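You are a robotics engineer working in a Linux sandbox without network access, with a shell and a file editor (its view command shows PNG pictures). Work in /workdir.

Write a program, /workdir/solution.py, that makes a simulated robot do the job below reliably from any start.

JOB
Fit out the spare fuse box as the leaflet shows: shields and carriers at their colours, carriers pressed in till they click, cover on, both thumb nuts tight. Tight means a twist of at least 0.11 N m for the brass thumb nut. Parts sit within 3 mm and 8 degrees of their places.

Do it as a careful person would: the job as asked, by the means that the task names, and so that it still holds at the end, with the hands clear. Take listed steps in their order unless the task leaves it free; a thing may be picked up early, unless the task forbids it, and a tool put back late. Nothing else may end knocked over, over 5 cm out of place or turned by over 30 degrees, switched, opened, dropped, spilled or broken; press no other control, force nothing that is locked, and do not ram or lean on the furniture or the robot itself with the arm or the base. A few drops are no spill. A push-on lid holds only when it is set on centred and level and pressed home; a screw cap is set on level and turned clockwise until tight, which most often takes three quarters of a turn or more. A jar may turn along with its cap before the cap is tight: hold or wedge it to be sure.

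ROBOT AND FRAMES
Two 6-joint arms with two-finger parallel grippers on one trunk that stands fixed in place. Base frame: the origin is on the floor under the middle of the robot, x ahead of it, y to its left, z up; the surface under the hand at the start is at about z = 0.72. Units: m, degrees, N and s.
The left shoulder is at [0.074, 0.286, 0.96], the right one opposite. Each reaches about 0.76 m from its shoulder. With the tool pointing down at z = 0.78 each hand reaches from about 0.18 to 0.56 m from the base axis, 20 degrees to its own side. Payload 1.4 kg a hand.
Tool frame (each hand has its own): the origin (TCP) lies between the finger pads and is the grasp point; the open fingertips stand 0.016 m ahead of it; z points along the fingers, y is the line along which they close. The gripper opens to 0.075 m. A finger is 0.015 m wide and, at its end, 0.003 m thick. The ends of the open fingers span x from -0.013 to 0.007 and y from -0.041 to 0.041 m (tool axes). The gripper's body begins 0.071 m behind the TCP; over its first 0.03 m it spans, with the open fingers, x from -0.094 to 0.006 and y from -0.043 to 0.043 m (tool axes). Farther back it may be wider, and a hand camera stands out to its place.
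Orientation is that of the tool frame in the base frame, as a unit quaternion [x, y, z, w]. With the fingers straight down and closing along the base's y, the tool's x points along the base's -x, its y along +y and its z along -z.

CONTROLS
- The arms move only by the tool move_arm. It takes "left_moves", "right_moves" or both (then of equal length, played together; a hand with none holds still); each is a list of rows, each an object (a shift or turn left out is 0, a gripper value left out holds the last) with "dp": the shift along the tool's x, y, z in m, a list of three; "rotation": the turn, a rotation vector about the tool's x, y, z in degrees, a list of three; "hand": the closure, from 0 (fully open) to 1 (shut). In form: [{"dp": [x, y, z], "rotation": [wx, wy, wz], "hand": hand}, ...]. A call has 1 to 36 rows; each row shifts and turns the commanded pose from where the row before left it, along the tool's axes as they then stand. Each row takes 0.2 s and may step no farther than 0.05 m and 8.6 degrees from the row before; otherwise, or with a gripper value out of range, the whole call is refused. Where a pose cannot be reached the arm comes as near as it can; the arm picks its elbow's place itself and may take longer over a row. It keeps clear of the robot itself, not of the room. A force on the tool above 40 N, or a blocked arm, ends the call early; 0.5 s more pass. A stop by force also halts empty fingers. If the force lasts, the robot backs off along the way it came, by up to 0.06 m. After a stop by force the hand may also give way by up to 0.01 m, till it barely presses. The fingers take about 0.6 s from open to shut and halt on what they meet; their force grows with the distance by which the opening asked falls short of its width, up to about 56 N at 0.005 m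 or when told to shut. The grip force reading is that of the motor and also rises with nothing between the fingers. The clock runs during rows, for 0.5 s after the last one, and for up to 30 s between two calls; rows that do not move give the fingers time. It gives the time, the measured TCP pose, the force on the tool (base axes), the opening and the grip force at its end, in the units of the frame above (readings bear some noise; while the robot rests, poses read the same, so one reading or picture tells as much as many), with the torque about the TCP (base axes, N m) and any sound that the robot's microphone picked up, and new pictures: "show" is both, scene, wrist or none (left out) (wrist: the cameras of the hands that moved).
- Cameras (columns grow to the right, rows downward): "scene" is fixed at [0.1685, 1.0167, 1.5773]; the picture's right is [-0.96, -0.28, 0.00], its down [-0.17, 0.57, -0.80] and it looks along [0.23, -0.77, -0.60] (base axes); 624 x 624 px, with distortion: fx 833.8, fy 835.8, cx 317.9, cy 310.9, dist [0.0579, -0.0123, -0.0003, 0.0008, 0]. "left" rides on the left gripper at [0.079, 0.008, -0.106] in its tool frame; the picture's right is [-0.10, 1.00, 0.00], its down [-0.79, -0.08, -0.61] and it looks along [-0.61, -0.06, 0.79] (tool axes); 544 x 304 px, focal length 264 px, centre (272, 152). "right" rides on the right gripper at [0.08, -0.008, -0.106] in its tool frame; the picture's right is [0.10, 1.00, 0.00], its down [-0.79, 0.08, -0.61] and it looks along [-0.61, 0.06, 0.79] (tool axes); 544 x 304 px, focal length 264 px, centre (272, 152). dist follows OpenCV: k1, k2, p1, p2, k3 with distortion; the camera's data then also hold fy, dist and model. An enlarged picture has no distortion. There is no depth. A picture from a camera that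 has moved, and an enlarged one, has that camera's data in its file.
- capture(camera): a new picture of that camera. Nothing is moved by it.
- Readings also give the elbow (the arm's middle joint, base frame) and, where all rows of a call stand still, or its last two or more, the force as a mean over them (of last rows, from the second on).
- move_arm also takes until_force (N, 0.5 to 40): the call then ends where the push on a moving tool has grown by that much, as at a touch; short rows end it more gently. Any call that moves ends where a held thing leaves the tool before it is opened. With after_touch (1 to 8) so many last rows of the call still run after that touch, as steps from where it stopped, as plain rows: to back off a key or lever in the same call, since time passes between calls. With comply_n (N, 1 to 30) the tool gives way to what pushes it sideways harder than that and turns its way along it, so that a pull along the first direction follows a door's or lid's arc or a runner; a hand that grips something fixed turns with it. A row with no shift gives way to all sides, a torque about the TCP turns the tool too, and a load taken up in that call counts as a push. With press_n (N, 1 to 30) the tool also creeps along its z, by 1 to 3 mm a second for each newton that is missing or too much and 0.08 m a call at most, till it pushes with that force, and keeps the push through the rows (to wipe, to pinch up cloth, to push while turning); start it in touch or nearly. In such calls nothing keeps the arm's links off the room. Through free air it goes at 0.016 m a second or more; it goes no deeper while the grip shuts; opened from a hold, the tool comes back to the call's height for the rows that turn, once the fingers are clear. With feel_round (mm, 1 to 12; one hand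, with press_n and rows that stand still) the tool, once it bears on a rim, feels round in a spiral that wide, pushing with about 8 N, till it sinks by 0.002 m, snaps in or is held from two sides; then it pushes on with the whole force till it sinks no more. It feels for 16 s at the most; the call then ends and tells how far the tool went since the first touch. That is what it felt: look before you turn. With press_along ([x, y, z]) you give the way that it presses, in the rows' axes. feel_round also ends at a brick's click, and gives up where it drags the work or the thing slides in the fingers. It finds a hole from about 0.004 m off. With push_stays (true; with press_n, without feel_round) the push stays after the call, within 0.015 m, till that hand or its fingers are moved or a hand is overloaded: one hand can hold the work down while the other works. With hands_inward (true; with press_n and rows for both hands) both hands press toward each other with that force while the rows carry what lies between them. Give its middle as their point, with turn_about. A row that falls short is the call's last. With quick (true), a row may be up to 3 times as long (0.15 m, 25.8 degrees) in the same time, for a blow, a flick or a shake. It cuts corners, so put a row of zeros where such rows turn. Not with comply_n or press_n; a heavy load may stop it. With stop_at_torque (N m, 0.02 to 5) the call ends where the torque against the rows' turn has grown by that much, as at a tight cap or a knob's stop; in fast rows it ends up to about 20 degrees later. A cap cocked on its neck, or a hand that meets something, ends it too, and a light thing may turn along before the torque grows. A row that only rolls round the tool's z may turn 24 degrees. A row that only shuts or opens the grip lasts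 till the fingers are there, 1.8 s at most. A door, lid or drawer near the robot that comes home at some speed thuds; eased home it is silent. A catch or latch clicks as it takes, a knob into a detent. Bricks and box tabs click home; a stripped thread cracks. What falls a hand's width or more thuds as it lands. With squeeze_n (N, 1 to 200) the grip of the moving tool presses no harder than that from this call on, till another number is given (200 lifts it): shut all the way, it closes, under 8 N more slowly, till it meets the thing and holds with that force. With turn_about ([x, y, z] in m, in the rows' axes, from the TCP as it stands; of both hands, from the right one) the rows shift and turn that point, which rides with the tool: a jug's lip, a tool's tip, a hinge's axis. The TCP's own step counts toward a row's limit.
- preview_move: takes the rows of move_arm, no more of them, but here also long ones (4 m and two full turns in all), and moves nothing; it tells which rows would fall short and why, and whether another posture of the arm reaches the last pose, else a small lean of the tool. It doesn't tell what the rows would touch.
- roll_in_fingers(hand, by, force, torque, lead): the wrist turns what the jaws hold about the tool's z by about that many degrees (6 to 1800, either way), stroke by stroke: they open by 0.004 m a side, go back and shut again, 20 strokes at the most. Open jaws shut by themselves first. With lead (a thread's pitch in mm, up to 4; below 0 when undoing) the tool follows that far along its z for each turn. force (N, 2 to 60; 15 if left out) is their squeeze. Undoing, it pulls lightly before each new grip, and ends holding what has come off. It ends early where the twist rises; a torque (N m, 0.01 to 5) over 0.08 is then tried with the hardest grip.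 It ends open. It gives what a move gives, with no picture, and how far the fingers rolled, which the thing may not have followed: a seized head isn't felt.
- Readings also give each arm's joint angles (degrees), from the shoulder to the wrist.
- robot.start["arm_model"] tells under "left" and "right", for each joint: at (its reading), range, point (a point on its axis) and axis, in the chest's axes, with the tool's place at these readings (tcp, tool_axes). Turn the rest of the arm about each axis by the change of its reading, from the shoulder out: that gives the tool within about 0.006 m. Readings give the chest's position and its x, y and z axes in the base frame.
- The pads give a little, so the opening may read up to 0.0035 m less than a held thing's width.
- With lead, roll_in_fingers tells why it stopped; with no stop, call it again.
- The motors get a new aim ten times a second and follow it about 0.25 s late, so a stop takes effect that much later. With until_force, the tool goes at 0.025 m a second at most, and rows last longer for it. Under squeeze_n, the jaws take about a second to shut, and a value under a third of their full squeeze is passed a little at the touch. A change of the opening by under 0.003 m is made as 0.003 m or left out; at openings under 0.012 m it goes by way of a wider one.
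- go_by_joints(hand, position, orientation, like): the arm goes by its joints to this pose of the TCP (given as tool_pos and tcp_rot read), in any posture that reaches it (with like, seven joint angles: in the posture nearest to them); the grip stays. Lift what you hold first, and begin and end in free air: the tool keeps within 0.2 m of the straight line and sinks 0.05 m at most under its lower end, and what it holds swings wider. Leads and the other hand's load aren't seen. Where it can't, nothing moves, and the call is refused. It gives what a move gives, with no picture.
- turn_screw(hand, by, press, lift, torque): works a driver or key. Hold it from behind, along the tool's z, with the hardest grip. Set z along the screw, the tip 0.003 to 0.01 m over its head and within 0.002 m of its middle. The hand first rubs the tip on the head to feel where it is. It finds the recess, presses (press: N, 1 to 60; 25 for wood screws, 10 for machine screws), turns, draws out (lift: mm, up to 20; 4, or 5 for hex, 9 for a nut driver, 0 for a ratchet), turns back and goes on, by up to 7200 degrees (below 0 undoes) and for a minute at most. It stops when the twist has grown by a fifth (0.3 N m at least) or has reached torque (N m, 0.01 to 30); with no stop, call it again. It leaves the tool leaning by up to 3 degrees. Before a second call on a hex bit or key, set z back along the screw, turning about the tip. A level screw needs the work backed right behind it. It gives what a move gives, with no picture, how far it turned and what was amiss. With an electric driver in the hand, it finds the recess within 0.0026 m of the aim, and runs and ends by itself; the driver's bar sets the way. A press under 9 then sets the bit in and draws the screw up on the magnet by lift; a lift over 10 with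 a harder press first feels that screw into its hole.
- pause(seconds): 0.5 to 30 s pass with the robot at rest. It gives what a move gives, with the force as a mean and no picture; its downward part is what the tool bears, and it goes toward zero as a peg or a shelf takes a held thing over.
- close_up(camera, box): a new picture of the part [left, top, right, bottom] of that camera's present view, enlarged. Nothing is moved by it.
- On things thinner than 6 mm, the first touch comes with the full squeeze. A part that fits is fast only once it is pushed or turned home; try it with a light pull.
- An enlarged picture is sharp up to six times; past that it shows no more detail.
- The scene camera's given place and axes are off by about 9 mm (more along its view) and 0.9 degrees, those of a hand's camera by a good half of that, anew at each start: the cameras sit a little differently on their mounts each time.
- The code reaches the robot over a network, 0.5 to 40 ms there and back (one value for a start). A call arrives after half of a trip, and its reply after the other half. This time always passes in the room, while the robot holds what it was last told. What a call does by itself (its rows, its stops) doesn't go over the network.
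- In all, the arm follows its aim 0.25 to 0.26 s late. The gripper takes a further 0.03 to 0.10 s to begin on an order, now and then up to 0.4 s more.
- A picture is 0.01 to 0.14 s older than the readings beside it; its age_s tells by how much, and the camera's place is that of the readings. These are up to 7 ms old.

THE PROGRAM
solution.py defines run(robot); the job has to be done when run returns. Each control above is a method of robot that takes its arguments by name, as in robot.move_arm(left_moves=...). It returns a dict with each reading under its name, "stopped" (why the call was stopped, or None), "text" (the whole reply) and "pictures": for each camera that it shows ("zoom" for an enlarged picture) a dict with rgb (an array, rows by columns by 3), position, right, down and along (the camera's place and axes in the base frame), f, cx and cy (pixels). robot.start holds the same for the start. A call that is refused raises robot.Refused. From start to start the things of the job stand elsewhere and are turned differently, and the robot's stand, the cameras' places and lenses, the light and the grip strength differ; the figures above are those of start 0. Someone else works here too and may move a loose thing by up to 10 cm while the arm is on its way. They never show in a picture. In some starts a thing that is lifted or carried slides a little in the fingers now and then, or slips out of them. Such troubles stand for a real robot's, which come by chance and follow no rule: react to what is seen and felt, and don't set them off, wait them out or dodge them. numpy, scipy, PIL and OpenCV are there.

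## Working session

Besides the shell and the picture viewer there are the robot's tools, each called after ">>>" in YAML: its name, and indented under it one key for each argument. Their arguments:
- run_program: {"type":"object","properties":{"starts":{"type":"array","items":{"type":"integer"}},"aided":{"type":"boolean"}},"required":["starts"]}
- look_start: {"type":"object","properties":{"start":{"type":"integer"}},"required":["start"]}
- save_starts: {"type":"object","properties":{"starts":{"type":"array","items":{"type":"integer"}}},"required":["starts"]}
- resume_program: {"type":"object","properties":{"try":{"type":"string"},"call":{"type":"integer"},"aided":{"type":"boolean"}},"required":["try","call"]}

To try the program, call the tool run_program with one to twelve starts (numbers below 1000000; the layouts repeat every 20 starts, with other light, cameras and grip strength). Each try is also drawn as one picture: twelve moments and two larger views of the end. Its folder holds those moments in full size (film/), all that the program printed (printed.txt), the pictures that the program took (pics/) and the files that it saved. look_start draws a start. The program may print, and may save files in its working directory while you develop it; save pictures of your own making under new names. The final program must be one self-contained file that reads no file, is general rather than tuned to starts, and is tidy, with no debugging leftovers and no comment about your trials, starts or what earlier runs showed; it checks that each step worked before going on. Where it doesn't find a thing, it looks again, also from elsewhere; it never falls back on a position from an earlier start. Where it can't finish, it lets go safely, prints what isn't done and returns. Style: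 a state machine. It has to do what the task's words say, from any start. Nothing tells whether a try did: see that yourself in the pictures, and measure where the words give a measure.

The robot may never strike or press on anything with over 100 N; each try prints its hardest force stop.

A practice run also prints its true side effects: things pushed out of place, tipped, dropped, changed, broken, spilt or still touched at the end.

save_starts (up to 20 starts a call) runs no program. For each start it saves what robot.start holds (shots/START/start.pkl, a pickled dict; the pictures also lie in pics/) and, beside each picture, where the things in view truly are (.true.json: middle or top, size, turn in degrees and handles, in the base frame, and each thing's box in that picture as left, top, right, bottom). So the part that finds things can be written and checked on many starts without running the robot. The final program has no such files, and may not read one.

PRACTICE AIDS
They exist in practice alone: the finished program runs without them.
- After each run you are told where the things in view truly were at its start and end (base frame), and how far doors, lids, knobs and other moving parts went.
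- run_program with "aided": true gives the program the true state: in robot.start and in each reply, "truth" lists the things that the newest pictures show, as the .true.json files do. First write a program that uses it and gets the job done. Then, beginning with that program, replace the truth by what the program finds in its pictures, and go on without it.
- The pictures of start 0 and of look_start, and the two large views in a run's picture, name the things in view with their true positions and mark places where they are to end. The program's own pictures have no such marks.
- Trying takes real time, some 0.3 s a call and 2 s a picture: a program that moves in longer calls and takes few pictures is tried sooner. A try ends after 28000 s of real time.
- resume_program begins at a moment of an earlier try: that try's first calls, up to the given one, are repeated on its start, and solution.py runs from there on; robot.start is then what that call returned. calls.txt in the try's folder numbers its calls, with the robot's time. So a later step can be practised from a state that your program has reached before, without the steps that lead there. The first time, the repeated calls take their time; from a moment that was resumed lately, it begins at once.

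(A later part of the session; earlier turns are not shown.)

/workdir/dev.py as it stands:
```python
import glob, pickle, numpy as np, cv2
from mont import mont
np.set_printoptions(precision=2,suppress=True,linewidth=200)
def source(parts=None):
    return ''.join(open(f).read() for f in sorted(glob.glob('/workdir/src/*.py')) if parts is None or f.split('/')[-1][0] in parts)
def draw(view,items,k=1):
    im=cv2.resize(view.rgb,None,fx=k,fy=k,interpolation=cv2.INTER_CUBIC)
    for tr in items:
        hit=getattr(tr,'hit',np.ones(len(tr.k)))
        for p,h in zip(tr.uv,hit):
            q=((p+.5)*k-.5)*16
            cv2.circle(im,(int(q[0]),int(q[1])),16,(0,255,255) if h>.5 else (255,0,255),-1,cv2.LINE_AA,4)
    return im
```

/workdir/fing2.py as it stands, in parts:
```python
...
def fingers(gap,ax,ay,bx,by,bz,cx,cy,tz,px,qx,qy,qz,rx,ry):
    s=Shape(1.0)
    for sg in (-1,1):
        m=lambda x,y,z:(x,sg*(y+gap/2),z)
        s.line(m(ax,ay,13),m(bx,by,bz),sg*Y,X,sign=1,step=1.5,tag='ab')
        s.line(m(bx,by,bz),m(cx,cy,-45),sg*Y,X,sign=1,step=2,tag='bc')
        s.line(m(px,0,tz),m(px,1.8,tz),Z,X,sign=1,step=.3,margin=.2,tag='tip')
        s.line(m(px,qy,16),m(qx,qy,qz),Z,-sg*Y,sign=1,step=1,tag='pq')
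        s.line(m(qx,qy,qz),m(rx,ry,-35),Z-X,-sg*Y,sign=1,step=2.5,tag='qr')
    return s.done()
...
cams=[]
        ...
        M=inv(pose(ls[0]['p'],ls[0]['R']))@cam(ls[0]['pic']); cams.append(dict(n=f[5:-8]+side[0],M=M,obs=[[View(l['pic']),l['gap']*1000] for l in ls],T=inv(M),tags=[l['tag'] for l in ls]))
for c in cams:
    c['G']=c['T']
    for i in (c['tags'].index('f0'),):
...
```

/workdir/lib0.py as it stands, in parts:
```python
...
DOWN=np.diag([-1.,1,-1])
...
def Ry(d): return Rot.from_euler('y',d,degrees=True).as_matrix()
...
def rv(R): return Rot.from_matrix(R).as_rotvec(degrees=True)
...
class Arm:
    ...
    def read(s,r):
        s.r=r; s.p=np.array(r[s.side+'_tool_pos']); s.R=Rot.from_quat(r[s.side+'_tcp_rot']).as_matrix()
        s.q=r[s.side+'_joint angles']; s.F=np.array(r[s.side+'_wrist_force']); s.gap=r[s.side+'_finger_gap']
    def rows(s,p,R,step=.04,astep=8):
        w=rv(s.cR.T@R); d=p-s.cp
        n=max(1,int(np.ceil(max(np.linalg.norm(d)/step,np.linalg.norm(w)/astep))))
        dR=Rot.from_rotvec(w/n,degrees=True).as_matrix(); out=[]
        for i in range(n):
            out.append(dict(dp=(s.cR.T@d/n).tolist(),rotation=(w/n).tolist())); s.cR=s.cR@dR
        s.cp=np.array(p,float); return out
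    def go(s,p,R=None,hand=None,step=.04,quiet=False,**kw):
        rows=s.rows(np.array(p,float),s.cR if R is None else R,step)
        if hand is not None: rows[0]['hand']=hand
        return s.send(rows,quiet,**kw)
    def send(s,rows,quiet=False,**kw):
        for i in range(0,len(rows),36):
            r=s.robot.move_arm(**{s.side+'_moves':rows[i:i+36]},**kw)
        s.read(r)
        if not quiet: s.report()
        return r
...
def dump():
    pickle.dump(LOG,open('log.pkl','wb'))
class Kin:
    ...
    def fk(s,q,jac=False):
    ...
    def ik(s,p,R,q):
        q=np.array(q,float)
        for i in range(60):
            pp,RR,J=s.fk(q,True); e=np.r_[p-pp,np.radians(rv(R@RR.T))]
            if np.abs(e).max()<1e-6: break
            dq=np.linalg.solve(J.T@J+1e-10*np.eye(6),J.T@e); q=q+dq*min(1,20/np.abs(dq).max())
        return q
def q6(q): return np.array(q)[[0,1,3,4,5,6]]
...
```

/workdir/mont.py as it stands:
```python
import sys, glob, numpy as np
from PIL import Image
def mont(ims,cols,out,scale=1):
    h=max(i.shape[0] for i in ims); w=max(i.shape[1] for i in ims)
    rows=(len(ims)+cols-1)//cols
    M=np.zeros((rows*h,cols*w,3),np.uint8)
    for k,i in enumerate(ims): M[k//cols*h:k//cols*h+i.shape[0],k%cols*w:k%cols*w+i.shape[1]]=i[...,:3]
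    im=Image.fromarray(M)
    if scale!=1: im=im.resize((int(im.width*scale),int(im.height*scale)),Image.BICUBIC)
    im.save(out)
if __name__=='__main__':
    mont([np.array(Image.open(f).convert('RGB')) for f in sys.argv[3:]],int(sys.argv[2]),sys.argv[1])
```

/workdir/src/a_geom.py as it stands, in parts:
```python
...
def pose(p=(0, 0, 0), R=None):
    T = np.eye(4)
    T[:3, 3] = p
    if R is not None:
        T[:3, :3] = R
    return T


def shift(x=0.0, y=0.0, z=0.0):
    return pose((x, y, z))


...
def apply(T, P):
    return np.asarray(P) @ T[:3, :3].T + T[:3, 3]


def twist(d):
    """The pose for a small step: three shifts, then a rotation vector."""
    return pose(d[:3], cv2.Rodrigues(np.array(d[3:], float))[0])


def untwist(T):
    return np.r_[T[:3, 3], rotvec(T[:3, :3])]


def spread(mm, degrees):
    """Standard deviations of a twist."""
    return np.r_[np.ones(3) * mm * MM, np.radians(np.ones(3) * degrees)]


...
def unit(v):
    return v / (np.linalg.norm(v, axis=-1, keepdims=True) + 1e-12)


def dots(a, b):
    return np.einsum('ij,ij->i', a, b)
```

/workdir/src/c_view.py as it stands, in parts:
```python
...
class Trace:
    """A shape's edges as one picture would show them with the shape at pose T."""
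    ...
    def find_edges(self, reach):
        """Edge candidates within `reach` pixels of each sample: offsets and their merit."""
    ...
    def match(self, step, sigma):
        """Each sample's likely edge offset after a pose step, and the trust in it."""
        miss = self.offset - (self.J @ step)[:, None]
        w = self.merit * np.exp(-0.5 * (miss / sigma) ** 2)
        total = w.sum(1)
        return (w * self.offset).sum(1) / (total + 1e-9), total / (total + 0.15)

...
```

View /workdir/v/a.png

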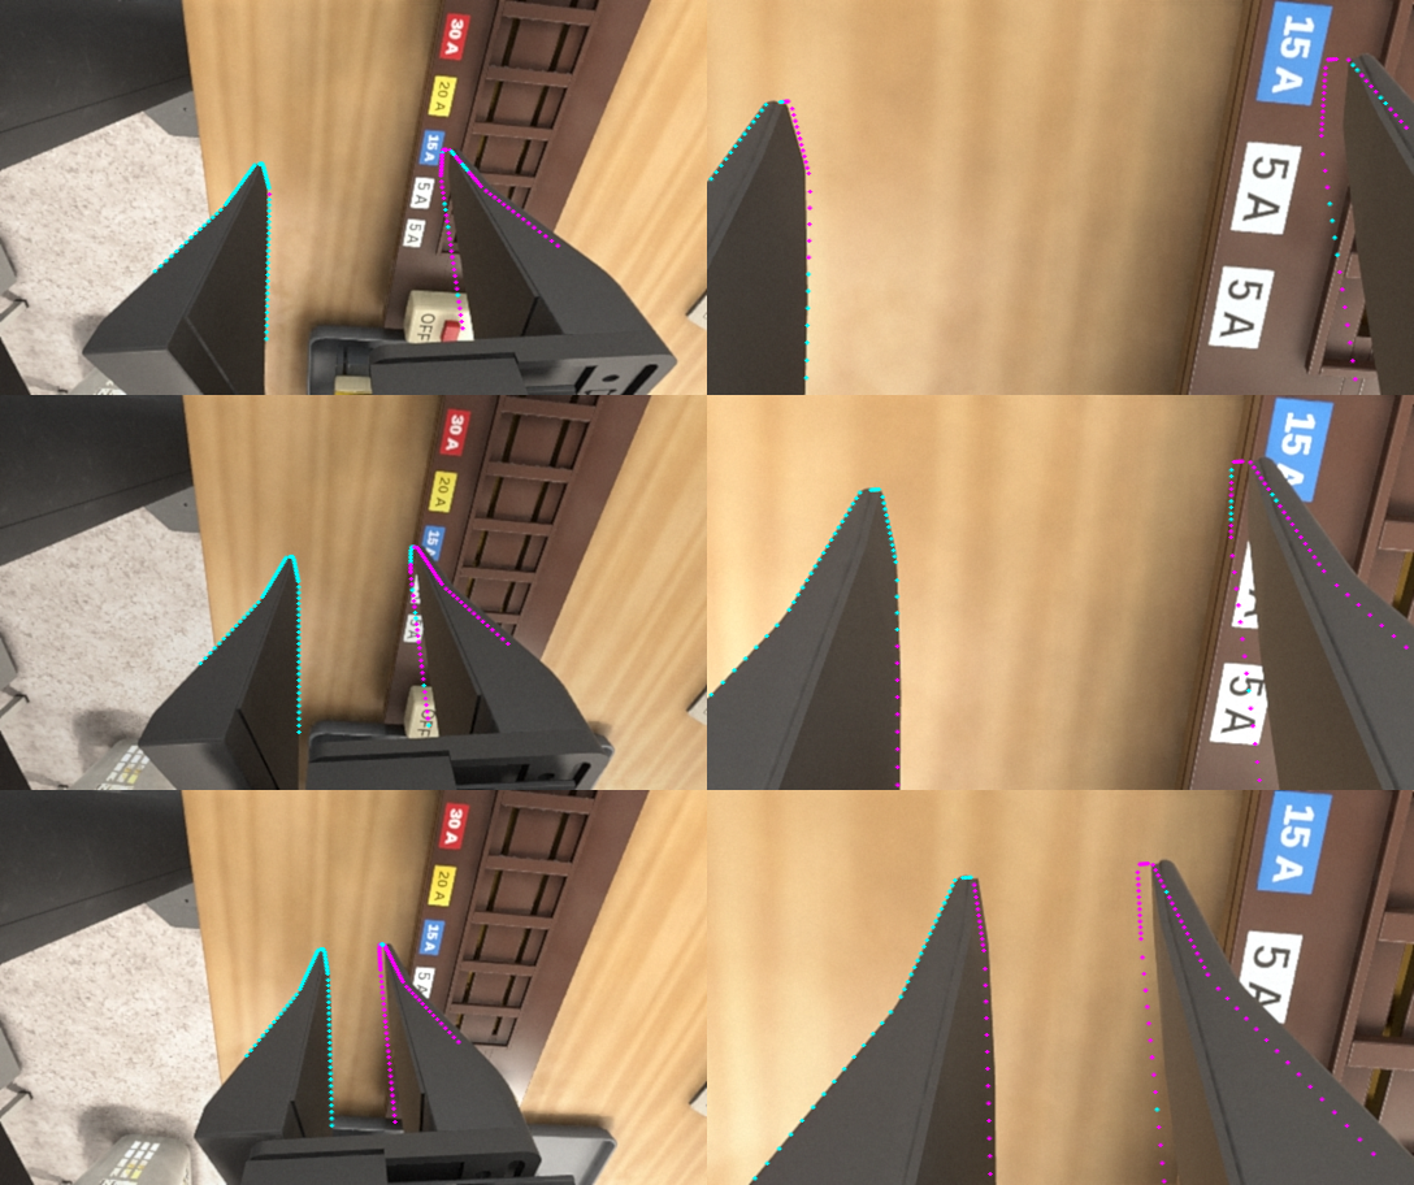

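```bash
cd /workdir && cat > fing3.py <<'E'
exec(open('fing2.py').read().split("for c in cams:\n    c['G']")[0])
par=dict(ax=6,ay=2.4,bx=8,by=6.5,bz=-14.5,cx=8,cy=18.5,tz=16.2,px=6,qx=-3,qy=0,qz=15,rx=-42,ry=0)
for c in cams:
    v,g=c['obs'][c['tags'].index('f1')]; F=Fit([v],fingers(0,**par),c['T'],spread(3,.3),reach=3,search=12)
    v,g=c['obs'][c['tags'].index('f0')]; best=None
    d=unit(apply(F.T,[.006,0,.016]))
    for k in range(-14,15,2):
        T=pose(d*k*MM)@F.T; F2=Fit([v],fingers(g,**par),T,spread(2,.4),reach=2)
        if best is None or F2.score>best.score: best=F2
    c['T']=best.T; print(c['n'],round(F.score,2),round(best.score,2),untwist(c['M']@best.T)/spread(1,1))
    for o in c['obs']: o.append(np.zeros(2))
free=list(par); n=len(free); p0=dict(par); nob=sum(len(c['obs']) for c in cams)
for width in (2,2,1.5,1,.7,.5,.3,.3,.2,.2):
    N=n+6*len(cams)+2*nob; H=np.zeros((N,N)); g=np.zeros(N); rs=[]; m=n+6*len(cams)
    for i,c in enumerate(cams):
        for v,gap,dd in c['obs']:
            sh=fingers(gap+dd[0],**par); t=Trace(v,sh,c['T']@shift(0,dd[1]*MM))
            px=max(width*MM*np.median(t.scale),1.5); t.find_edges(np.ceil(px+1)); off,tr=t.match(np.zeros(6),max(px*.5,.7))
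            J=np.zeros((len(t.k),N)); J[:,n+6*i:n+6*i+6]=t.J
            for j,f in enumerate(free):
                for e in(1e-4,-1e-4):
                    s2=fingers(gap+dd[0],**{**par,f:par[f]+e})
                    if len(s2.P)==len(sh.P): break
                J[:,j]=dots(t.J[:,:3],((s2.P-sh.P)/e)[t.k])
            J[:,m]=t.J[:,1]*MM*.5*np.where(t.k<len(sh.P)/2,-1,1); J[:,m+1]=t.J[:,1]*MM
            w=np.array([1/.5**2 if gap>1 else 1e3,1/.1**2]); H[m:m+2,m:m+2]+=np.diag(w); g[m:m+2]-=w*dd; m+=2
            tr=tr/(0.3+(t.scale*1e-4)**2)
            H+=(J.T*tr)@J; g+=J.T@(tr*off); rs.append(np.sqrt((tr*(off/t.scale*1e3)**2).sum()/tr.sum()))
        e=untwist(c['M']@c['T']@shift(.079,0,-.106))-np.r_[.079,0,-.106,0,0,0]
        k=slice(n+6*i,n+6*i+6); A=np.eye(6)
        A[:3,3:]=np.array([np.cross(a,[.079,0,-.106]) for a in np.eye(3)]).T
        W=np.diag(spread(3,.4)**-2); H[k,k]+=A.T@W@A; g[k]-=A.T@W@e; c['e']=e/spread(1,1)
    w=np.array([1e3 if f in('px','tz') else .3 for f in free]); H[:n,:n]+=np.diag(w); g[:n]-=w*[par[f]-p0[f] for f in free]
    s=np.linalg.solve(H,g); m=n+6*len(cams)
    for j,f in enumerate(free): par[f]+=s[j]
    for i,c in enumerate(cams):
        c['T']=c['T']@twist(s[n+6*i:n+6*i+6])
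        for o in c['obs']: o[2]+=s[m:m+2]; m+=2
print(np.round(np.percentile(rs,[50,90,100]),3))
print({k:round(float(v),2) for k,v in par.items()})
for c in cams: print(c['n'],c['e'],np.array([o[2] for o,t in zip(c['obs'],c['tags']) if t[0]=='f']).T.ravel())
print(np.mean([c['e'] for c in cams],0),np.std([c['e'] for c in cams],0))
c=cams[6]; mont([draw(v,Fit([v],fingers(g+d[0],**par),c['T']@shift(0,d[1]*MM),spread(.01,.01),reach=.3).traces) for v,g,d in c['obs'][:6]],2,'v/a.png',1.3)
E
python3 fing3.py
```

```text
008_start0l 0.66 0.57 [-0.44  2.4   6.06  0.6   0.08  0.34]
008_start0r 0.62 0.59 [-1.29  0.29  8.25 -0.23  0.88  0.8 ]
008_start2l 0.67 0.51 [-2.7   0.35 -4.92  0.51  0.3   0.12]
008_start2r 0.68 0.49 [-1.09  0.81 -7.85  0.62 -0.43 -0.85]
008_start7l 0.65 0.59 [ 6.57 -6.96 -5.09  0.15  0.53 -0.44]
008_start7r 0.64 0.55 [ 4.97 -0.83 -2.74 -0.22  0.23 -0.4 ]
009_start16l 0.64 0.5 [ 0.29  1.24 -5.17  0.15 -0.85  0.3 ]
009_start16r 0.8 0.63 [ 5.62 -9.51 -8.36 -0.69 -0.07  0.69]
009_start19l 0.65 0.54 [-1.75  0.7   8.98  0.03  0.83 -0.07]
009_start19r 0.66 0.55 [ 1.18  2.72 -5.9  -0.88 -0.53 -0.16]
009_start3l 0.82 0.52 [-3.62  4.27  3.35  1.14  0.1  -0.64]
009_start3r 0.61 0.44 [-0.36  2.06  0.    0.1  -0.49 -0.37]
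009_start9l 0.68 0.53 [-2.9  -0.72 -1.17  0.51 -0.66 -0.01]
009_start9r 0.69 0.51 [-3.58 -0.52 -0.7  -0.66  0.55 -0.02]
[0.09 0.2  0.27]
{'ax': 6.35, 'ay': 2.11, 'bx': 6.5, 'by': 6.26, 'bz': -10.82, 'cx': 6.58, 'cy': 20.48, 'tz': 16.2, 'px': 6.01, 'qx': -7.25, 'qy': -1.01, 'qz': 14.62, 'rx': -47.71, 'ry': 0.63}
008_start0l [ 2.79  2.78 -2.15  0.17 -0.24  0.04] [-0.99  0.18  1.13 -0.03  0.01 -0.    0.   -0.01]
008_start0r [-0.03 -0.33 -1.58  0.12  0.85 -0.17] [-1.17  0.05  1.03 -0.04 -0.05 -0.01  0.    0.06]
008_start2l [ 1.83  1.73 -9.79  0.39  0.48  0.3 ] [-0.64  0.25  1.2  -0.04  0.01 -0.01  0.    0.  ]
008_start2r [  2.29   1.12 -10.94   0.44  -0.53  -0.06] [-0.43  0.35  1.25 -0.    0.03  0.01 -0.02 -0.01]
008_start7l [  8.32  -5.5  -12.92   0.16   0.23   0.3 ] [-0.52  0.4   1.19 -0.02 -0.   -0.03 -0.02  0.05]
008_start7r [ 9.18 -2.73 -6.99 -0.33  0.25 -0.72] [-0.51  0.41  1.23 -0.03 -0.03 -0.01  0.01  0.02]
009_start16l [ 7.76  3.51 -7.75  0.45 -1.2   0.8 ] [-0.6  -0.21  1.2   0.03  0.05 -0.17  0.05 -0.05]
009_start16r [ 4.95 -6.62 -9.29  0.3  -0.22  0.44] [-0.64  1.83  2.8   0.01 -0.11 -0.62 -0.38  0.65]
009_start19l [-1.04  0.63 -0.96 -0.    1.19 -0.2 ] [-1.02  0.4   1.    0.01 -0.06 -0.02  0.01  0.04]
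009_start19r [ 7.09  1.69 -9.97 -0.4  -0.26 -0.06] [-0.85  0.44  1.13  0.02  0.06  0.07 -0.03 -0.05]
009_start3l [-1.34  5.37 -4.55  0.    0.1   0.33] [-0.64  0.17  1.21  0.02 -0.04 -0.01 -0.02  0.02]
009_start3r [ 4.9   0.99 -3.91  0.05 -0.03 -0.58] [-0.49  0.16  1.29  0.01  0.05  0.07 -0.   -0.03]
009_start9l [ 3.25 -0.57 -5.46  0.06 -0.37 -0.09] [-0.94  0.18  1.1   0.02 -0.03 -0.02  0.02  0.02]
009_start9r [-1.36 -1.34 -7.06  0.07  0.02 -0.35] [-0.78  0.22  1.03 -0.02  0.04  0.05 -0.01 -0.03]
[ 3.47  0.05 -6.67  0.11  0.02 -0.  ] [3.54 3.17 3.57 0.24 0.57 0.39]
```

```bash
cd /workdir && sed -i 's|1/.5\*\*2 if gap>1 else 1e3,1/.1\*\*2|1/.1**2 if gap>1 else .1,1/.05**2|; s|for o in c\[.obs.\]: o.append(np.zeros(2))|for o in c["obs"]: o.append(np.array([0 if o[1]>1 else -2.,0]))|; s|par=dict(ax=6,ay=2.4,bx=8,by=6.5,bz=-14.5,cx=8,cy=18.5,tz=16.2,px=6,qx=-3,qy=0,qz=15,rx=-42,ry=0)|par=dict(ax=6.3,ay=3.2,bx=6.5,by=7.4,bz=-12,cx=6.5,cy=21,tz=16.2,px=6,qx=-6,qy=0,qz=15,rx=-47,ry=1.6)|; s|fingers(0,\*\*par)|fingers(-2,**par)|' fing3.py && sed -i "s|m(px,0,tz),m(px,1.8,tz)|m(px,.8,tz),m(px,2.3,tz)|" fing2.py && python3 fing3.py | tail -18
```

```text
008_start0l 0.68 0.7 [-0.46  2.24  2.42  0.23 -0.29  0.1 ]
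008_start0r 0.63 0.69 [-1.71 -0.31  6.03  0.19  0.7  -0.67]
008_start2l 0.64 0.72 [ 0.27  0.29 -5.01  0.28  0.26  0.19]
008_start2r 0.64 0.69 [-1.13  0.59 -7.92  0.32 -0.5  -0.14]
008_start7l 0.67 0.69 [ 6.18 -6.55 -8.63  0.51  0.05  0.02]
008_start7r 0.67 0.65 [ 7.5  -0.71 -2.79  0.15  0.46 -0.47]
009_start16l 0.65 0.67 [ 3.61  1.16 -4.92 -0.12 -0.28  0.48]
009_start16r 0.85 0.7 [ 0.09 -6.98 -2.26  0.4  -0.26  0.21]
009_start19l 0.66 0.68 [-1.77  0.49  5.95 -0.06  0.68 -0.13]
009_start19r 0.65 0.64 [ 4.05  2.98 -6.02 -0.26 -0.35 -0.06]
009_start3l 0.84 0.69 [-3.87  4.63 -0.1  -0.31 -0.17  0.21]
009_start3r 0.59 0.6 [ 2.38  2.58  1.82 -0.1  -0.26  0.41]
009_start9l 0.66 0.7 [-0.27 -0.94 -1.29 -0.   -0.5   0.09]
009_start9r 0.64 0.69 [-4.28 -0.26 -1.33  0.15 -0.08  0.53]Traceback (most recent call last):
  File "/workdir/fing3.py", line 38, in <module>
    for o in c['obs']: o[2]+=s[m:m+2]; m+=2
                       ^^^^^^^^^^^^^^
numpy._core._exceptions._UFuncOutputCastingError: Cannot cast ufunc 'add' output from dtype('float64') to dtype('int64') with casting rule 'same_kind'
```

```bash
cd /workdir && sed -i 's|-2.,0\]))|-2.,0.]))|' fing3.py && python3 fing3.py | tail -17
```

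```text
[0.09 0.2  0.26]
{'ax': 6.15, 'ay': 3.3, 'bx': 6.25, 'by': 7.59, 'bz': -11.57, 'cx': 6.34, 'cy': 21.48, 'tz': 16.2, 'px': 6.0, 'qx': -7.79, 'qy': -0.03, 'qz': 14.75, 'rx': -48.47, 'ry': 1.63}
008_start0l [ 0.27  2.51  2.66  0.15 -0.34  0.03] [-0.02 -0.03  0.03 -2.23  0.01 -0.01  0.   -0.01]
008_start0r [-2.84  0.03  3.52  0.15  0.79 -0.15] [-0.02 -0.06 -0.01 -2.32 -0.03 -0.01 -0.    0.04]
008_start2l [-0.37  1.44 -5.57  0.37  0.34  0.31] [ 0.06 -0.11  0.01 -2.28  0.01 -0.01  0.   -0.  ]
008_start2r [ 0.11  1.34 -7.13  0.44 -0.64 -0.08] [ 0.09 -0.11  0.   -2.16  0.01 -0.   -0.01  0.  ]
008_start7l [ 6.47 -5.99 -8.96  0.15  0.09  0.33] [ 0.04 -0.04 -0.04 -2.24  0.01 -0.02 -0.03  0.04]
008_start7r [ 7.49 -2.49 -2.94 -0.3   0.06 -0.73] [ 0.05 -0.05  0.01 -2.24 -0.02 -0.01  0.01  0.01]
009_start16l [ 4.27  2.92 -4.77  0.32 -0.28  0.69] [-0.06 -0.09  0.   -2.09 -0.02 -0.02  0.    0.02]
009_start16r [ 0.3  -6.16 -2.56  0.29 -0.03  0.25] [-0.01 -0.09 -0.08 -2.13  0.01  0.03 -0.01 -0.01]
009_start19l [-3.46  0.27  3.64 -0.03  1.11 -0.22] [-0.2   0.2  -0.13 -2.11 -0.06 -0.02  0.    0.04]
009_start19r [ 5.05  1.97 -6.02 -0.4  -0.37 -0.09] [-0.19  0.14 -0.08 -2.08  0.04  0.06 -0.02 -0.03]
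009_start3l [-3.58  5.31 -0.36  0.01 -0.04  0.34] [-0.05 -0.12 -0.   -2.08 -0.03 -0.01 -0.02  0.01]
009_start3r [ 3.07  1.19  0.11  0.02 -0.2  -0.59] [-0.02 -0.18 -0.   -2.15  0.03  0.04  0.01 -0.02]
009_start9l [ 0.82 -0.94 -1.02  0.05 -0.45 -0.09] [-0.11  0.03 -0.04 -2.09 -0.02 -0.02  0.01  0.02]
009_start9r [-3.77 -1.09 -2.84  0.09 -0.1  -0.35] [-0.04  0.01 -0.13 -2.24  0.03  0.04 -0.01 -0.02]
[ 0.99  0.02 -2.3   0.09 -0.   -0.02] [3.64 3.1  3.82 0.23 0.46 0.37]
```

```bash
cd /workdir && cat > solution.py <<'E'
import sys,os
sys.path.insert(0,'/workdir')
from lib0 import *
def run(robot):
    out=open('log.txt','w')
    def P(*a): print(*a,file=out,flush=True)
    np.set_printoptions(precision=3,suppress=True,linewidth=200)
    a=Arm(robot,'left'); K=Kin(robot.start,'left')
    P(robot.start['pictures']['left']['position'],robot.start['pictures']['left']['right'],robot.start['left_tcp_rot'],robot.start['left_tool_pos'])
    R=Ry(-20)@DOWN; p=np.array([.42,.16,.84])
    a.go(p,R,quiet=True); a.read(robot.pause(seconds=1))
    P(robot.preview_move(left_moves=[dict(dp=[0,0,0])]))
    qc=K.ik(a.cp,a.cR,q6(a.q)); D=[]
    def rec(tag):
        q=K.ik(a.p,a.R,q6(a.q)); J=K.fk(q,True)[2]*180/np.pi; r=a.r
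        tau=J.T@np.r_[r['left_wrist_force'],r['left_moment']]
        D.append((tag,qc.copy(),q,tau,r.get('left_mean force'))); return q
    def setq(q):
        pp,RR=K.fk(q); a.send(a.rows(pp,RR)+[{}]*4,True)
    for j,b in enumerate([.5,1.3,.9,1,.8,.8]):
        q0=rec('start')
        for sg in(1,-1):
            q1=rec('start'); qc[j]=q1[j]+sg*b*.7
            for k in range(14):
                qc[j]+=sg*.1; setq(qc); rec(f'j{j}')
        qc[j]=rec('start')[j]; setq(qc)
    pickle.dump(D,open('log.pkl','wb'))
    b=[t for t in robot.start['truth'] if 'base' in t['name']][0]; c=np.array(b['centre'])
    a.go([c[0]-.095,.1,.78],DOWN,hand=1,quiet=True)
    def show(t):
        r=a.r; P(t,'|',r['stopped'],'| p',a.p,'cp',a.cp,'F',a.F,'q',a.q); P('   ',robot.preview_move(left_moves=[dict(dp=[0,0,0])])['text'][:200])
    show('hover')
    a.send([dict(dp=[0,0,.01])]*9,True,until_force=6); show('until'); P(a.r['text']); P({k:v for k,v in a.r.items() if k not in('text','truth','pictures')})
    a.send([{}]*3,True); show('still')
    a.send([dict(dp=[0,0,-.01])]*4+[{}]*4,True); show('up40')
    a.send([dict(dp=[0,0,.01])]*3+[{}]*4,True); show('down30')
    a.send([{}]*15,True,press_n=8); show('press8'); P(a.r['text'])
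    a.send([{}]*3,True); show('still')
    a.send([{}]*15,True,press_n=20); show('press20'); P(a.r['text'])
    a.send([{}]*3,True); show('still')
    a.send([dict(dp=[0,0,-.01])]*4+[{}]*4,True); show('up40')
    a.read(robot.go_by_joints(hand='left',position=[.38,.1,.85],orientation=[0,1,0,0])); show('gbj'); P(a.r['text'])
    a.send([{}]*3,True); show('still')
E
```

```text
(no output)
```

>>> run_program:
  starts: [1]
  aided: true

```text
start 1: the program ran to its end; ended at 296 s after 201 calls; force stops 0; side effects: none; picture: runs/010_start1/film.png
truly, at the start (base frame, m): six-way fuse base middle [0.477, 0.122, 0.755], turned -90.0 degrees; green fuse shield middle [0.499, 0.416, 0.73], turned -99.0 degrees; red fuse shield middle [0.396, 0.5, 0.73], turned -90.0 degrees; yellow fuse shield middle [0.482, 0.36, 0.73], turned -90.0 degrees; blue fuse shield middle [0.396, 0.36, 0.73], turned -90.0 degrees; white fuse shield middle [0.482, 0.5, 0.73], turned -90.0 degrees; white fuse shield middle [0.396, 0.43, 0.73], turned -90.0 degrees; fuse cover middle [0.576, 0.43, 0.75], turned -90.0 degrees; green fuse carrier middle [0.396, -0.255, 0.745], turned -90.0 degrees; red fuse carrier middle [0.482, -0.115, 0.745], turned -90.0 degrees; yellow fuse carrier middle [0.396, -0.115, 0.745], turned -90.0 degrees; blue fuse carrier middle [0.482, -0.185, 0.745], turned -90.0 degrees; white fuse carrier middle [0.396, -0.185, 0.745], turned -90.0 degrees; white fuse carrier middle [0.482, -0.255, 0.745], turned -90.0 degrees; brass thumb nut middle [0.571, -0.169, 0.73], turned -26.0 degrees; brass thumb nut middle [0.568, -0.225, 0.73], turned -90.0 degrees
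truly, at the end (base frame, m): six-way fuse base middle [0.477, 0.122, 0.755], turned -90.0 degrees; green fuse shield middle [0.499, 0.416, 0.73], turned -99.0 degrees; red fuse shield middle [0.396, 0.5, 0.73], turned -90.0 degrees; yellow fuse shield middle [0.482, 0.36, 0.73], turned -90.0 degrees; blue fuse shield middle [0.396, 0.36, 0.73], turned -90.0 degrees; white fuse shield middle [0.482, 0.5, 0.73], turned -90.0 degrees; white fuse shield middle [0.396, 0.43, 0.73], turned -90.0 degrees; fuse cover middle [0.576, 0.43, 0.75], turned -90.0 degrees; green fuse carrier middle [0.396, -0.255, 0.745], turned -90.0 degrees; red fuse carrier middle [0.482, -0.115, 0.745], turned -90.0 degrees; yellow fuse carrier middle [0.396, -0.115, 0.745], turned -90.0 degrees; blue fuse carrier middle [0.482, -0.185, 0.745], turned -90.0 degrees; white fuse carrier middle [0.396, -0.185, 0.745], turned -90.0 degrees; white fuse carrier middle [0.482, -0.255, 0.745], turned -90.0 degrees; brass thumb nut middle [0.571, -0.169, 0.73], turned -26.0 degrees; brass thumb nut middle [0.568, -0.225, 0.73], turned -90.0 degrees
```

```bash
cd /workdir && d=$(ls -d runs/*|tail -1); cut -c1-420 $d/log.txt | grep -v '^left_\|^right_\|^chest\|^time'; python3 -c "
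from dev import *
D=pickle.load(open('$d/log.pkl','rb'))
for j in range(6):
    S=[d for d in D if d[0]==f'j{j}']; e=np.array([d[1][j]-d[2][j] for d in S]); q=np.array([d[2][j] for d in S]); t=np.array([d[3][j] for d in S])
    print(j,'e',e); print('  q',q-q[0]); A=np.c_[np.radians(e),np.ones(len(e))]; k=np.linalg.lstsq(A,t,rcond=None)[0]; print('  K',k,np.std(A@k-t),'other moved',np.ptp([d[2] for d in S],axis=0))
"
```

```text
[0.293 0.201 1.051] [0.102 0.995 0.009] [0.003, 1.0, 0.006, -0.004] [0.3714, 0.1942, 0.9431]
{'stopped': None, 'text': 'every row is in reach', 'every row is in reach': '', 'truth': [{'name': 'six-way fuse base', 'centre': [0.477, 0.122, 0.755], 'size': [0.3, 0.11, 0.07], 'yaw': -90.0, 'tilt': 0, 'foot_top_z': [0.72, 0.79]}, {'name': 'green fuse shield', 'centre': [0.499, 0.416, 0.73], 'size': [0.024, 0.048, 0.012], 'yaw': -99.0, 'tilt': 0, 'foot_top_z': [0.724, 0.736]}, {'name': 'red fuse shield', 'centre':
hover | None | p [0.385 0.103 0.782] cp [0.382 0.1   0.78 ] F [-3.4  2.1  0.6] q [28.6, 42.6, 0.0, 92.5, 43.8, 91.0, 27.8]
    every row is in reach
until | stopped in row 7 (left hand): the force on the tool changed by as much as was asked; the commanded pose now lies on the row's line, as far along as the tool got | p [0.388 0.1   0.736] cp [0.382 0.1   0.78 ] F [0.9 0.  3.5] q [28.6, 49.2, 0.0, 92.7, 37.1, 90.6, 28.2]
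    every row is in reach
left joints allow a turn about the tool's z of: [150.0, -90.0]
stopped in row 7 (left hand): the force on the tool changed by as much as was asked; the commanded pose now lies on the row's line, as far along as the tool got
{'stopped': "stopped in row 7 (left hand): the force on the tool changed by as much as was asked; the commanded pose now lies on the row's line, as far along as the tool got", 'time': 276.7, 'left_tool_pos': [0.3877, 0.0999, 0.7356], 'left_tcp_rot': [0.003, 1.0, 0.001, 0.01], 'left_wrist_force': [0.9, 0.0, 3.5], 'left_moment': [0.06, -0.03, 0.03], 'left_finger_gap': 0.0, 'left_grasp_force': 41.3, 'left_joint angles':
still | None | p [0.388 0.1   0.736] cp [0.382 0.1   0.78 ] F [0.8 0.1 3.4] q [28.6, 49.2, 0.0, 92.7, 37.2, 90.6, 28.2]
    every row is in reach
up40 | None | p [0.38  0.104 0.763] cp [0.382 0.1   0.78 ] F [-0.1  0.5 -0.5] q [28.6, 45.6, 0.0, 92.4, 43.0, 90.6, 28.2]
    every row is in reach
down30 | None | p [0.391 0.099 0.754] cp [0.382 0.1   0.78 ] F [0.  0.2 1.7] q [28.5, 46.6, 0.0, 92.4, 39.2, 90.6, 28.2]
    every row is in reach
press8 | None | p [0.392 0.098 0.735] cp [0.382 0.1   0.78 ] F [-1.5  1.9  9. ] q [28.5, 49.4, 0.0, 92.3, 36.5, 90.6, 28.2]
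    every row is in reach
left joints allow a turn about the tool's z of: [150.0, -90.0]
still | None | p [0.392 0.098 0.735] cp [0.382 0.1   0.78 ] F [-2.   2.7  9.5] q [28.5, 49.4, 0.0, 92.3, 36.5, 90.6, 28.2]
    every row is in reach
press20 | None | p [0.392 0.098 0.735] cp [0.382 0.1   0.78 ] F [-3.8  4.1 21.3] q [28.4, 49.9, 0.0, 91.4, 37.3, 90.3, 28.1]
    every row is in reach
left joints allow a turn about the tool's z of: [150.0, -90.0]
still | None | p [0.392 0.098 0.735] cp [0.382 0.1   0.78 ] F [-3.9  4.1 20.9] q [28.4, 49.9, 0.0, 91.4, 37.3, 90.3, 28.1]
    every row is in reach
up40 | None | p [0.393 0.098 0.736] cp [0.382 0.1   0.78 ] F [ 3.1 -2.2  2.4] q [28.4, 49.8, 0.0, 91.5, 37.3, 90.3, 28.0]
    every row is in reach
gbj | None | p [0.395 0.096 0.846] cp [0.382 0.1   0.78 ] F [0.7 0.8 1.6] q [28.4, 36.7, 0.0, 86.4, 53.3, 90.2, 28.2]
    every row is in reach
still | None | p [0.383 0.102 0.85 ] cp [0.382 0.1   0.78 ] F [-1.1  0.8  0.4] q [28.4, 36.4, 0.0, 86.3, 56.8, 90.2, 28.4]
    every row is in reach
0 e [ 0.4   0.37  0.47  0.55  0.44  0.54  0.35  0.34  0.22  0.3   0.4   0.46  0.51  0.48 -0.16 -0.25 -0.22 -0.32 -0.26 -0.36 -0.31 -0.25 -0.35 -0.23 -0.33 -0.41 -0.34 -0.44]
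  q [ 0.    0.13  0.13  0.14  0.36  0.36  0.64  0.76  0.97  1.    1.    1.03  1.09  1.21  0.92  0.91  0.78  0.78  0.62  0.62  0.47  0.31  0.31  0.09  0.09  0.08 -0.1  -0.1 ]
  K [-33.19   0.03] 0.1562990574814809 other moved [1.31 0.64 0.17 0.2  0.36 0.31]
1 e [ 0.88  0.93  0.95  1.09  1.08  1.04  1.14  1.05  1.12  1.    1.1   1.14  1.19  1.01 -0.94 -1.04 -1.15 -1.25 -1.25 -1.34 -1.44 -1.46 -1.42 -1.4  -1.5  -1.39 -1.51 -1.61]
  q [0.   0.05 0.13 0.09 0.2  0.34 0.34 0.53 0.56 0.78 0.78 0.84 0.9  1.17 1.1  1.11 1.12 1.12 1.01 1.   1.   0.92 0.79 0.66 0.66 0.46 0.47 0.47]
  K [-4.7 -0. ] 0.2056807656675149 other moved [0.1  1.17 0.3  0.39 0.18 0.22]
2 e [ 0.66  0.76  0.61  0.59  0.37  0.45  0.55  0.65  0.75  0.83  0.93  0.78  0.88  0.67 -0.7  -0.79 -0.88 -0.98 -1.07 -1.08 -0.93 -0.84 -0.94 -1.01 -1.1  -1.2  -1.19 -1.09]
  q [0.   0.   0.25 0.37 0.68 0.71 0.71 0.71 0.71 0.73 0.73 0.97 0.97 1.29 1.26 1.25 1.23 1.23 1.22 1.13 0.89 0.69 0.69 0.67 0.66 0.66 0.54 0.35]
  K [-41.54   0.06] 0.27226660592799584 other moved [0.18 0.12 1.29 0.18 0.22 0.13]
3 e [ 0.74  0.84  0.58  0.39  0.49  0.59  0.69  0.3   0.41  0.51  0.61  0.71  0.96  0.38 -0.68 -0.84 -0.94 -1.04 -1.14 -1.24 -1.35 -0.39 -0.56 -0.67 -0.77 -0.73 -0.83 -0.93]
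  q [0.   0.   0.37 0.65 0.65 0.65 0.65 1.14 1.14 1.14 1.14 1.14 0.98 1.67 1.54 1.61 1.61 1.61 1.61 1.61 1.61 0.56 0.62 0.63 0.63 0.5  0.5  0.5 ]
  K [-4.21 -0.01] 0.1668491385049363 other moved [0.12 0.13 0.24 1.67 0.15 0.13]
4 e [ 0.48  0.58  0.69  0.79  0.89  0.6   0.74  0.8   0.9   0.9   0.51  0.61  0.72  0.82 -0.58 -0.68 -0.25 -0.35 -0.45 -0.55 -0.65 -0.76 -0.22 -0.32 -0.42 -0.52 -0.62 -0.35]
  q [ 0.    0.   -0.01 -0.01 -0.01  0.39  0.34  0.39  0.39  0.49  0.98  0.98  0.97  0.96  0.88  0.88  0.35  0.35  0.35  0.35  0.35  0.36 -0.28 -0.28 -0.27 -0.27 -0.27 -0.65]
  K [-1.78  0.  ] 0.08239970646035748 other moved [0.13 0.08 0.17 0.23 1.62 0.16]
5 e [ 0.66  0.49  0.59  0.69  0.79  0.89  0.99  0.61  0.71  0.81  0.52  0.62  0.72  0.82 -0.59 -0.6  -0.7  -0.52 -0.62 -0.72 -0.5  -0.64 -0.74 -0.84 -0.37 -0.47 -0.64 -0.74]
  q [ 0.    0.27  0.27  0.27  0.27  0.27  0.27  0.75  0.75  0.75  1.14  1.14  1.14  1.14  1.07  0.99  0.99  0.7   0.7   0.7   0.38  0.42  0.42  0.42 -0.15 -0.15 -0.07 -0.07]
  K [-3.21 -0.01] 0.033106485791909265 other moved [0.12 0.05 0.08 0.12 0.18 1.29]
```

```bash
cd /workdir && cat > solution.py <<'E'
import sys,os
sys.path.insert(0,'/workdir')
from lib0 import *
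def run(robot):
    rng=np.random.default_rng(0); D=[]
    for side,p in(('left',[.42,.16,.84]),('right',[.44,-.1,.84])):
        a=Arm(robot,side); K=Kin(robot.start,side)
        a.go([.3,.4 if side=='left' else -.4,.9],DOWN,quiet=True)
        a.go(p,Ry(-20)@DOWN,quiet=True); a.read(robot.pause(seconds=1))
        qc=K.ik(a.cp,a.cR,q6(a.q))
        def rec(tag):
            q=q6(a.q); pp,RR,J=K.fk(q,True); e=np.r_[(a.p-pp)/3e-5,np.radians(rv(a.R@RR.T))/6e-4]; J=J/np.r_[[3e-5]*3,[6e-4]*3][:,None]
            q=q+np.linalg.solve(J.T@J+np.eye(6)/.03**2,J.T@e); D.append((side,tag,qc.copy(),q,q6(a.q))); return q
        def rows(q,n): return a.rows(*K.fk(q))+[{}]*n
        q0=rec('start')
        for tag,m,away,wait in(('wrist',[0,0,0,1,1,1],2.,4),('wrist-',[0,0,0,-1,-1,-1],2.,4),('all',[1,1,1,1,1,1],np.array([1.2,2.6,2,2,2,2]),4)):
            m=np.array(m); qc=rec('start').copy()
            for k in range(12):
                t=np.where(m!=0,q0+m*.4+rng.uniform(-.5,.5,6),qc); r=rows(t-m*away-m*.4,2); qc=t
                a.send(r+rows(qc,wait),True); rec(tag)
        qc=rec('start').copy()
        for k in range(6):
            qc[1]+=2 if k==0 else .5; a.send(rows(qc,2),True); rec('j2')
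        a.go([.3,.4 if side=='left' else -.4,.9],DOWN,quiet=True)
    pickle.dump(D,open('log.pkl','wb'))
E
cat > t.py <<'E'
from dev import *
import sys
for d in sorted(glob.glob('runs/*'))[-1:]:
  D=pickle.load(open(d+'/log.pkl','rb'))
  for side in('left','right'):
    print(side,np.std([x[3]-x[4] for x in D if x[0]==side],0))
    for tag in('wrist','wrist-','all'):
        S=[x for x in D if x[:2]==(side,tag)]; e=np.array([x[2]-x[3] for x in S]); q=np.array([x[3] for x in S])
        print(side,tag,'mean',e.mean(0),'sd',e.std(0))
        if side=='left' and tag=='wrist':
            for j in(3,4,5): o=np.argsort(q[:,j]); print('  ',q[o,j]-q[o[0],j],'\n  ',e[o,j])
    S=np.array([x[3] for x in D if x[:2]==(side,'j2')]); print((S-S[0])[1:])
E
```

```text
(no output)
```

>>> run_program:
  starts: [1]
  aided: true

```text
start 1: the program ran to its end; ended at 191 s after 92 calls; force stops 0; side effects: none; picture: runs/011_start1/film.png
truly, at the start (base frame, m): six-way fuse base middle [0.477, 0.122, 0.755], turned -90.0 degrees; green fuse shield middle [0.499, 0.416, 0.73], turned -99.0 degrees; red fuse shield middle [0.396, 0.5, 0.73], turned -90.0 degrees; yellow fuse shield middle [0.482, 0.36, 0.73], turned -90.0 degrees; blue fuse shield middle [0.396, 0.36, 0.73], turned -90.0 degrees; white fuse shield middle [0.482, 0.5, 0.73], turned -90.0 degrees; white fuse shield middle [0.396, 0.43, 0.73], turned -90.0 degrees; fuse cover middle [0.576, 0.43, 0.75], turned -90.0 degrees; green fuse carrier middle [0.396, -0.255, 0.745], turned -90.0 degrees; red fuse carrier middle [0.482, -0.115, 0.745], turned -90.0 degrees; yellow fuse carrier middle [0.396, -0.115, 0.745], turned -90.0 degrees; blue fuse carrier middle [0.482, -0.185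, 0.745], turned -90.0 degrees; white fuse carrier middle [0.396, -0.185, 0.745], turned -90.0 degrees; white fuse carrier middle [0.482, -0.255, 0.745], turned -90.0 degrees; brass thumb nut middle [0.571, -0.169, 0.73], turned -26.0 degrees; brass thumb nut middle [0.568, -0.225, 0.73], turned -90.0 degrees
truly, at the end (base frame, m): six-way fuse base middle [0.477, 0.122, 0.755], turned -90.0 degrees; green fuse shield middle [0.499, 0.416, 0.73], turned -99.0 degrees; red fuse shield middle [0.396, 0.5, 0.73], turned -90.0 degrees; yellow fuse shield middle [0.482, 0.36, 0.73], turned -90.0 degrees; blue fuse shield middle [0.396, 0.36, 0.73], turned -90.0 degrees; white fuse shield middle [0.482, 0.5, 0.73], turned -90.0 degrees; white fuse shield middle [0.396, 0.43, 0.73], turned -90.0 degrees; fuse cover middle [0.576, 0.43, 0.75], turned -90.0 degrees; green fuse carrier middle [0.396, -0.255, 0.745], turned -90.0 degrees; red fuse carrier middle [0.482, -0.115, 0.745], turned -90.0 degrees; yellow fuse carrier middle [0.396, -0.115, 0.745], turned -90.0 degrees; blue fuse carrier middle [0.482, -0.185, 0.745], turned -90.0 degrees; white fuse carrier middle [0.396, -0.185, 0.745], turned -90.0 degrees; white fuse carrier middle [0.482, -0.255, 0.745], turned -90.0 degrees; brass thumb nut middle [0.571, -0.169, 0.73], turned -26.0 degrees; brass thumb nut middle [0.568, -0.225, 0.73], turned -90.0 degrees
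```

```bash
cd /workdir && python3 t.py
```

```text
left [0.03 0.02 0.03 0.03 0.02 0.02]
left wrist mean [ 0.07  0.02 -0.05  0.58  0.62  0.69] sd [0.05 0.01 0.03 0.21 0.14 0.09]
   [0.   0.   0.05 0.07 0.33 0.36 0.36 0.56 0.7  0.72 1.05 1.15] 
   [0.89 0.55 0.61 0.57 0.92 0.42 0.35 0.55 0.73 0.75 0.46 0.18]
   [0.   0.17 0.21 0.44 0.56 0.6  0.67 0.68 0.76 0.88 0.94 1.07] 
   [0.83 0.67 0.69 0.74 0.73 0.68 0.79 0.45 0.47 0.54 0.54 0.35]
   [0.   0.02 0.06 0.18 0.32 0.42 0.52 0.58 0.59 0.6  0.69 0.92] 
   [0.69 0.65 0.57 0.77 0.62 0.85 0.65 0.67 0.71 0.67 0.87 0.62]
left wrist- mean [ 0.04  0.01  0.   -0.83 -0.52 -0.57] sd [0.05 0.02 0.03 0.24 0.1  0.14]
left all mean [0.34 0.88 0.87 0.36 0.65 0.55] sd [0.18 0.24 0.24 0.15 0.06 0.17]
[[-0.05  0.72 -0.09  0.12  0.04 -0.06]
 [-0.02  1.09 -0.08  0.12  0.03 -0.04]
 [ 0.01  1.27 -0.09  0.15  0.03 -0.02]
 [-0.    1.99 -0.12  0.18  0.04 -0.06]
 [ 0.03  2.12 -0.12  0.16  0.01 -0.04]]
right [0.03 0.03 0.03 0.02 0.02 0.02]
right wrist mean [0.08 0.05 0.   0.73 0.58 0.7 ] sd [0.07 0.02 0.02 0.28 0.14 0.13]
right wrist- mean [ 0.06  0.01 -0.02 -0.68 -0.47 -0.52] sd [0.05 0.02 0.02 0.23 0.14 0.11]
right all mean [0.36 1.24 0.3  0.87 0.6  0.67] sd [0.12 0.15 0.24 0.13 0.12 0.13]
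[[-0.01  0.27 -0.02 -0.03 -0.    0.  ]
 [-0.05  0.35  0.   -0.03  0.02 -0.01]
 [ 0.01  1.13 -0.   -0.02  0.02  0.04]
 [-0.    1.61  0.01  0.    0.02  0.05]
 [ 0.05  2.26  0.06 -0.01 -0.01  0.  ]]
```

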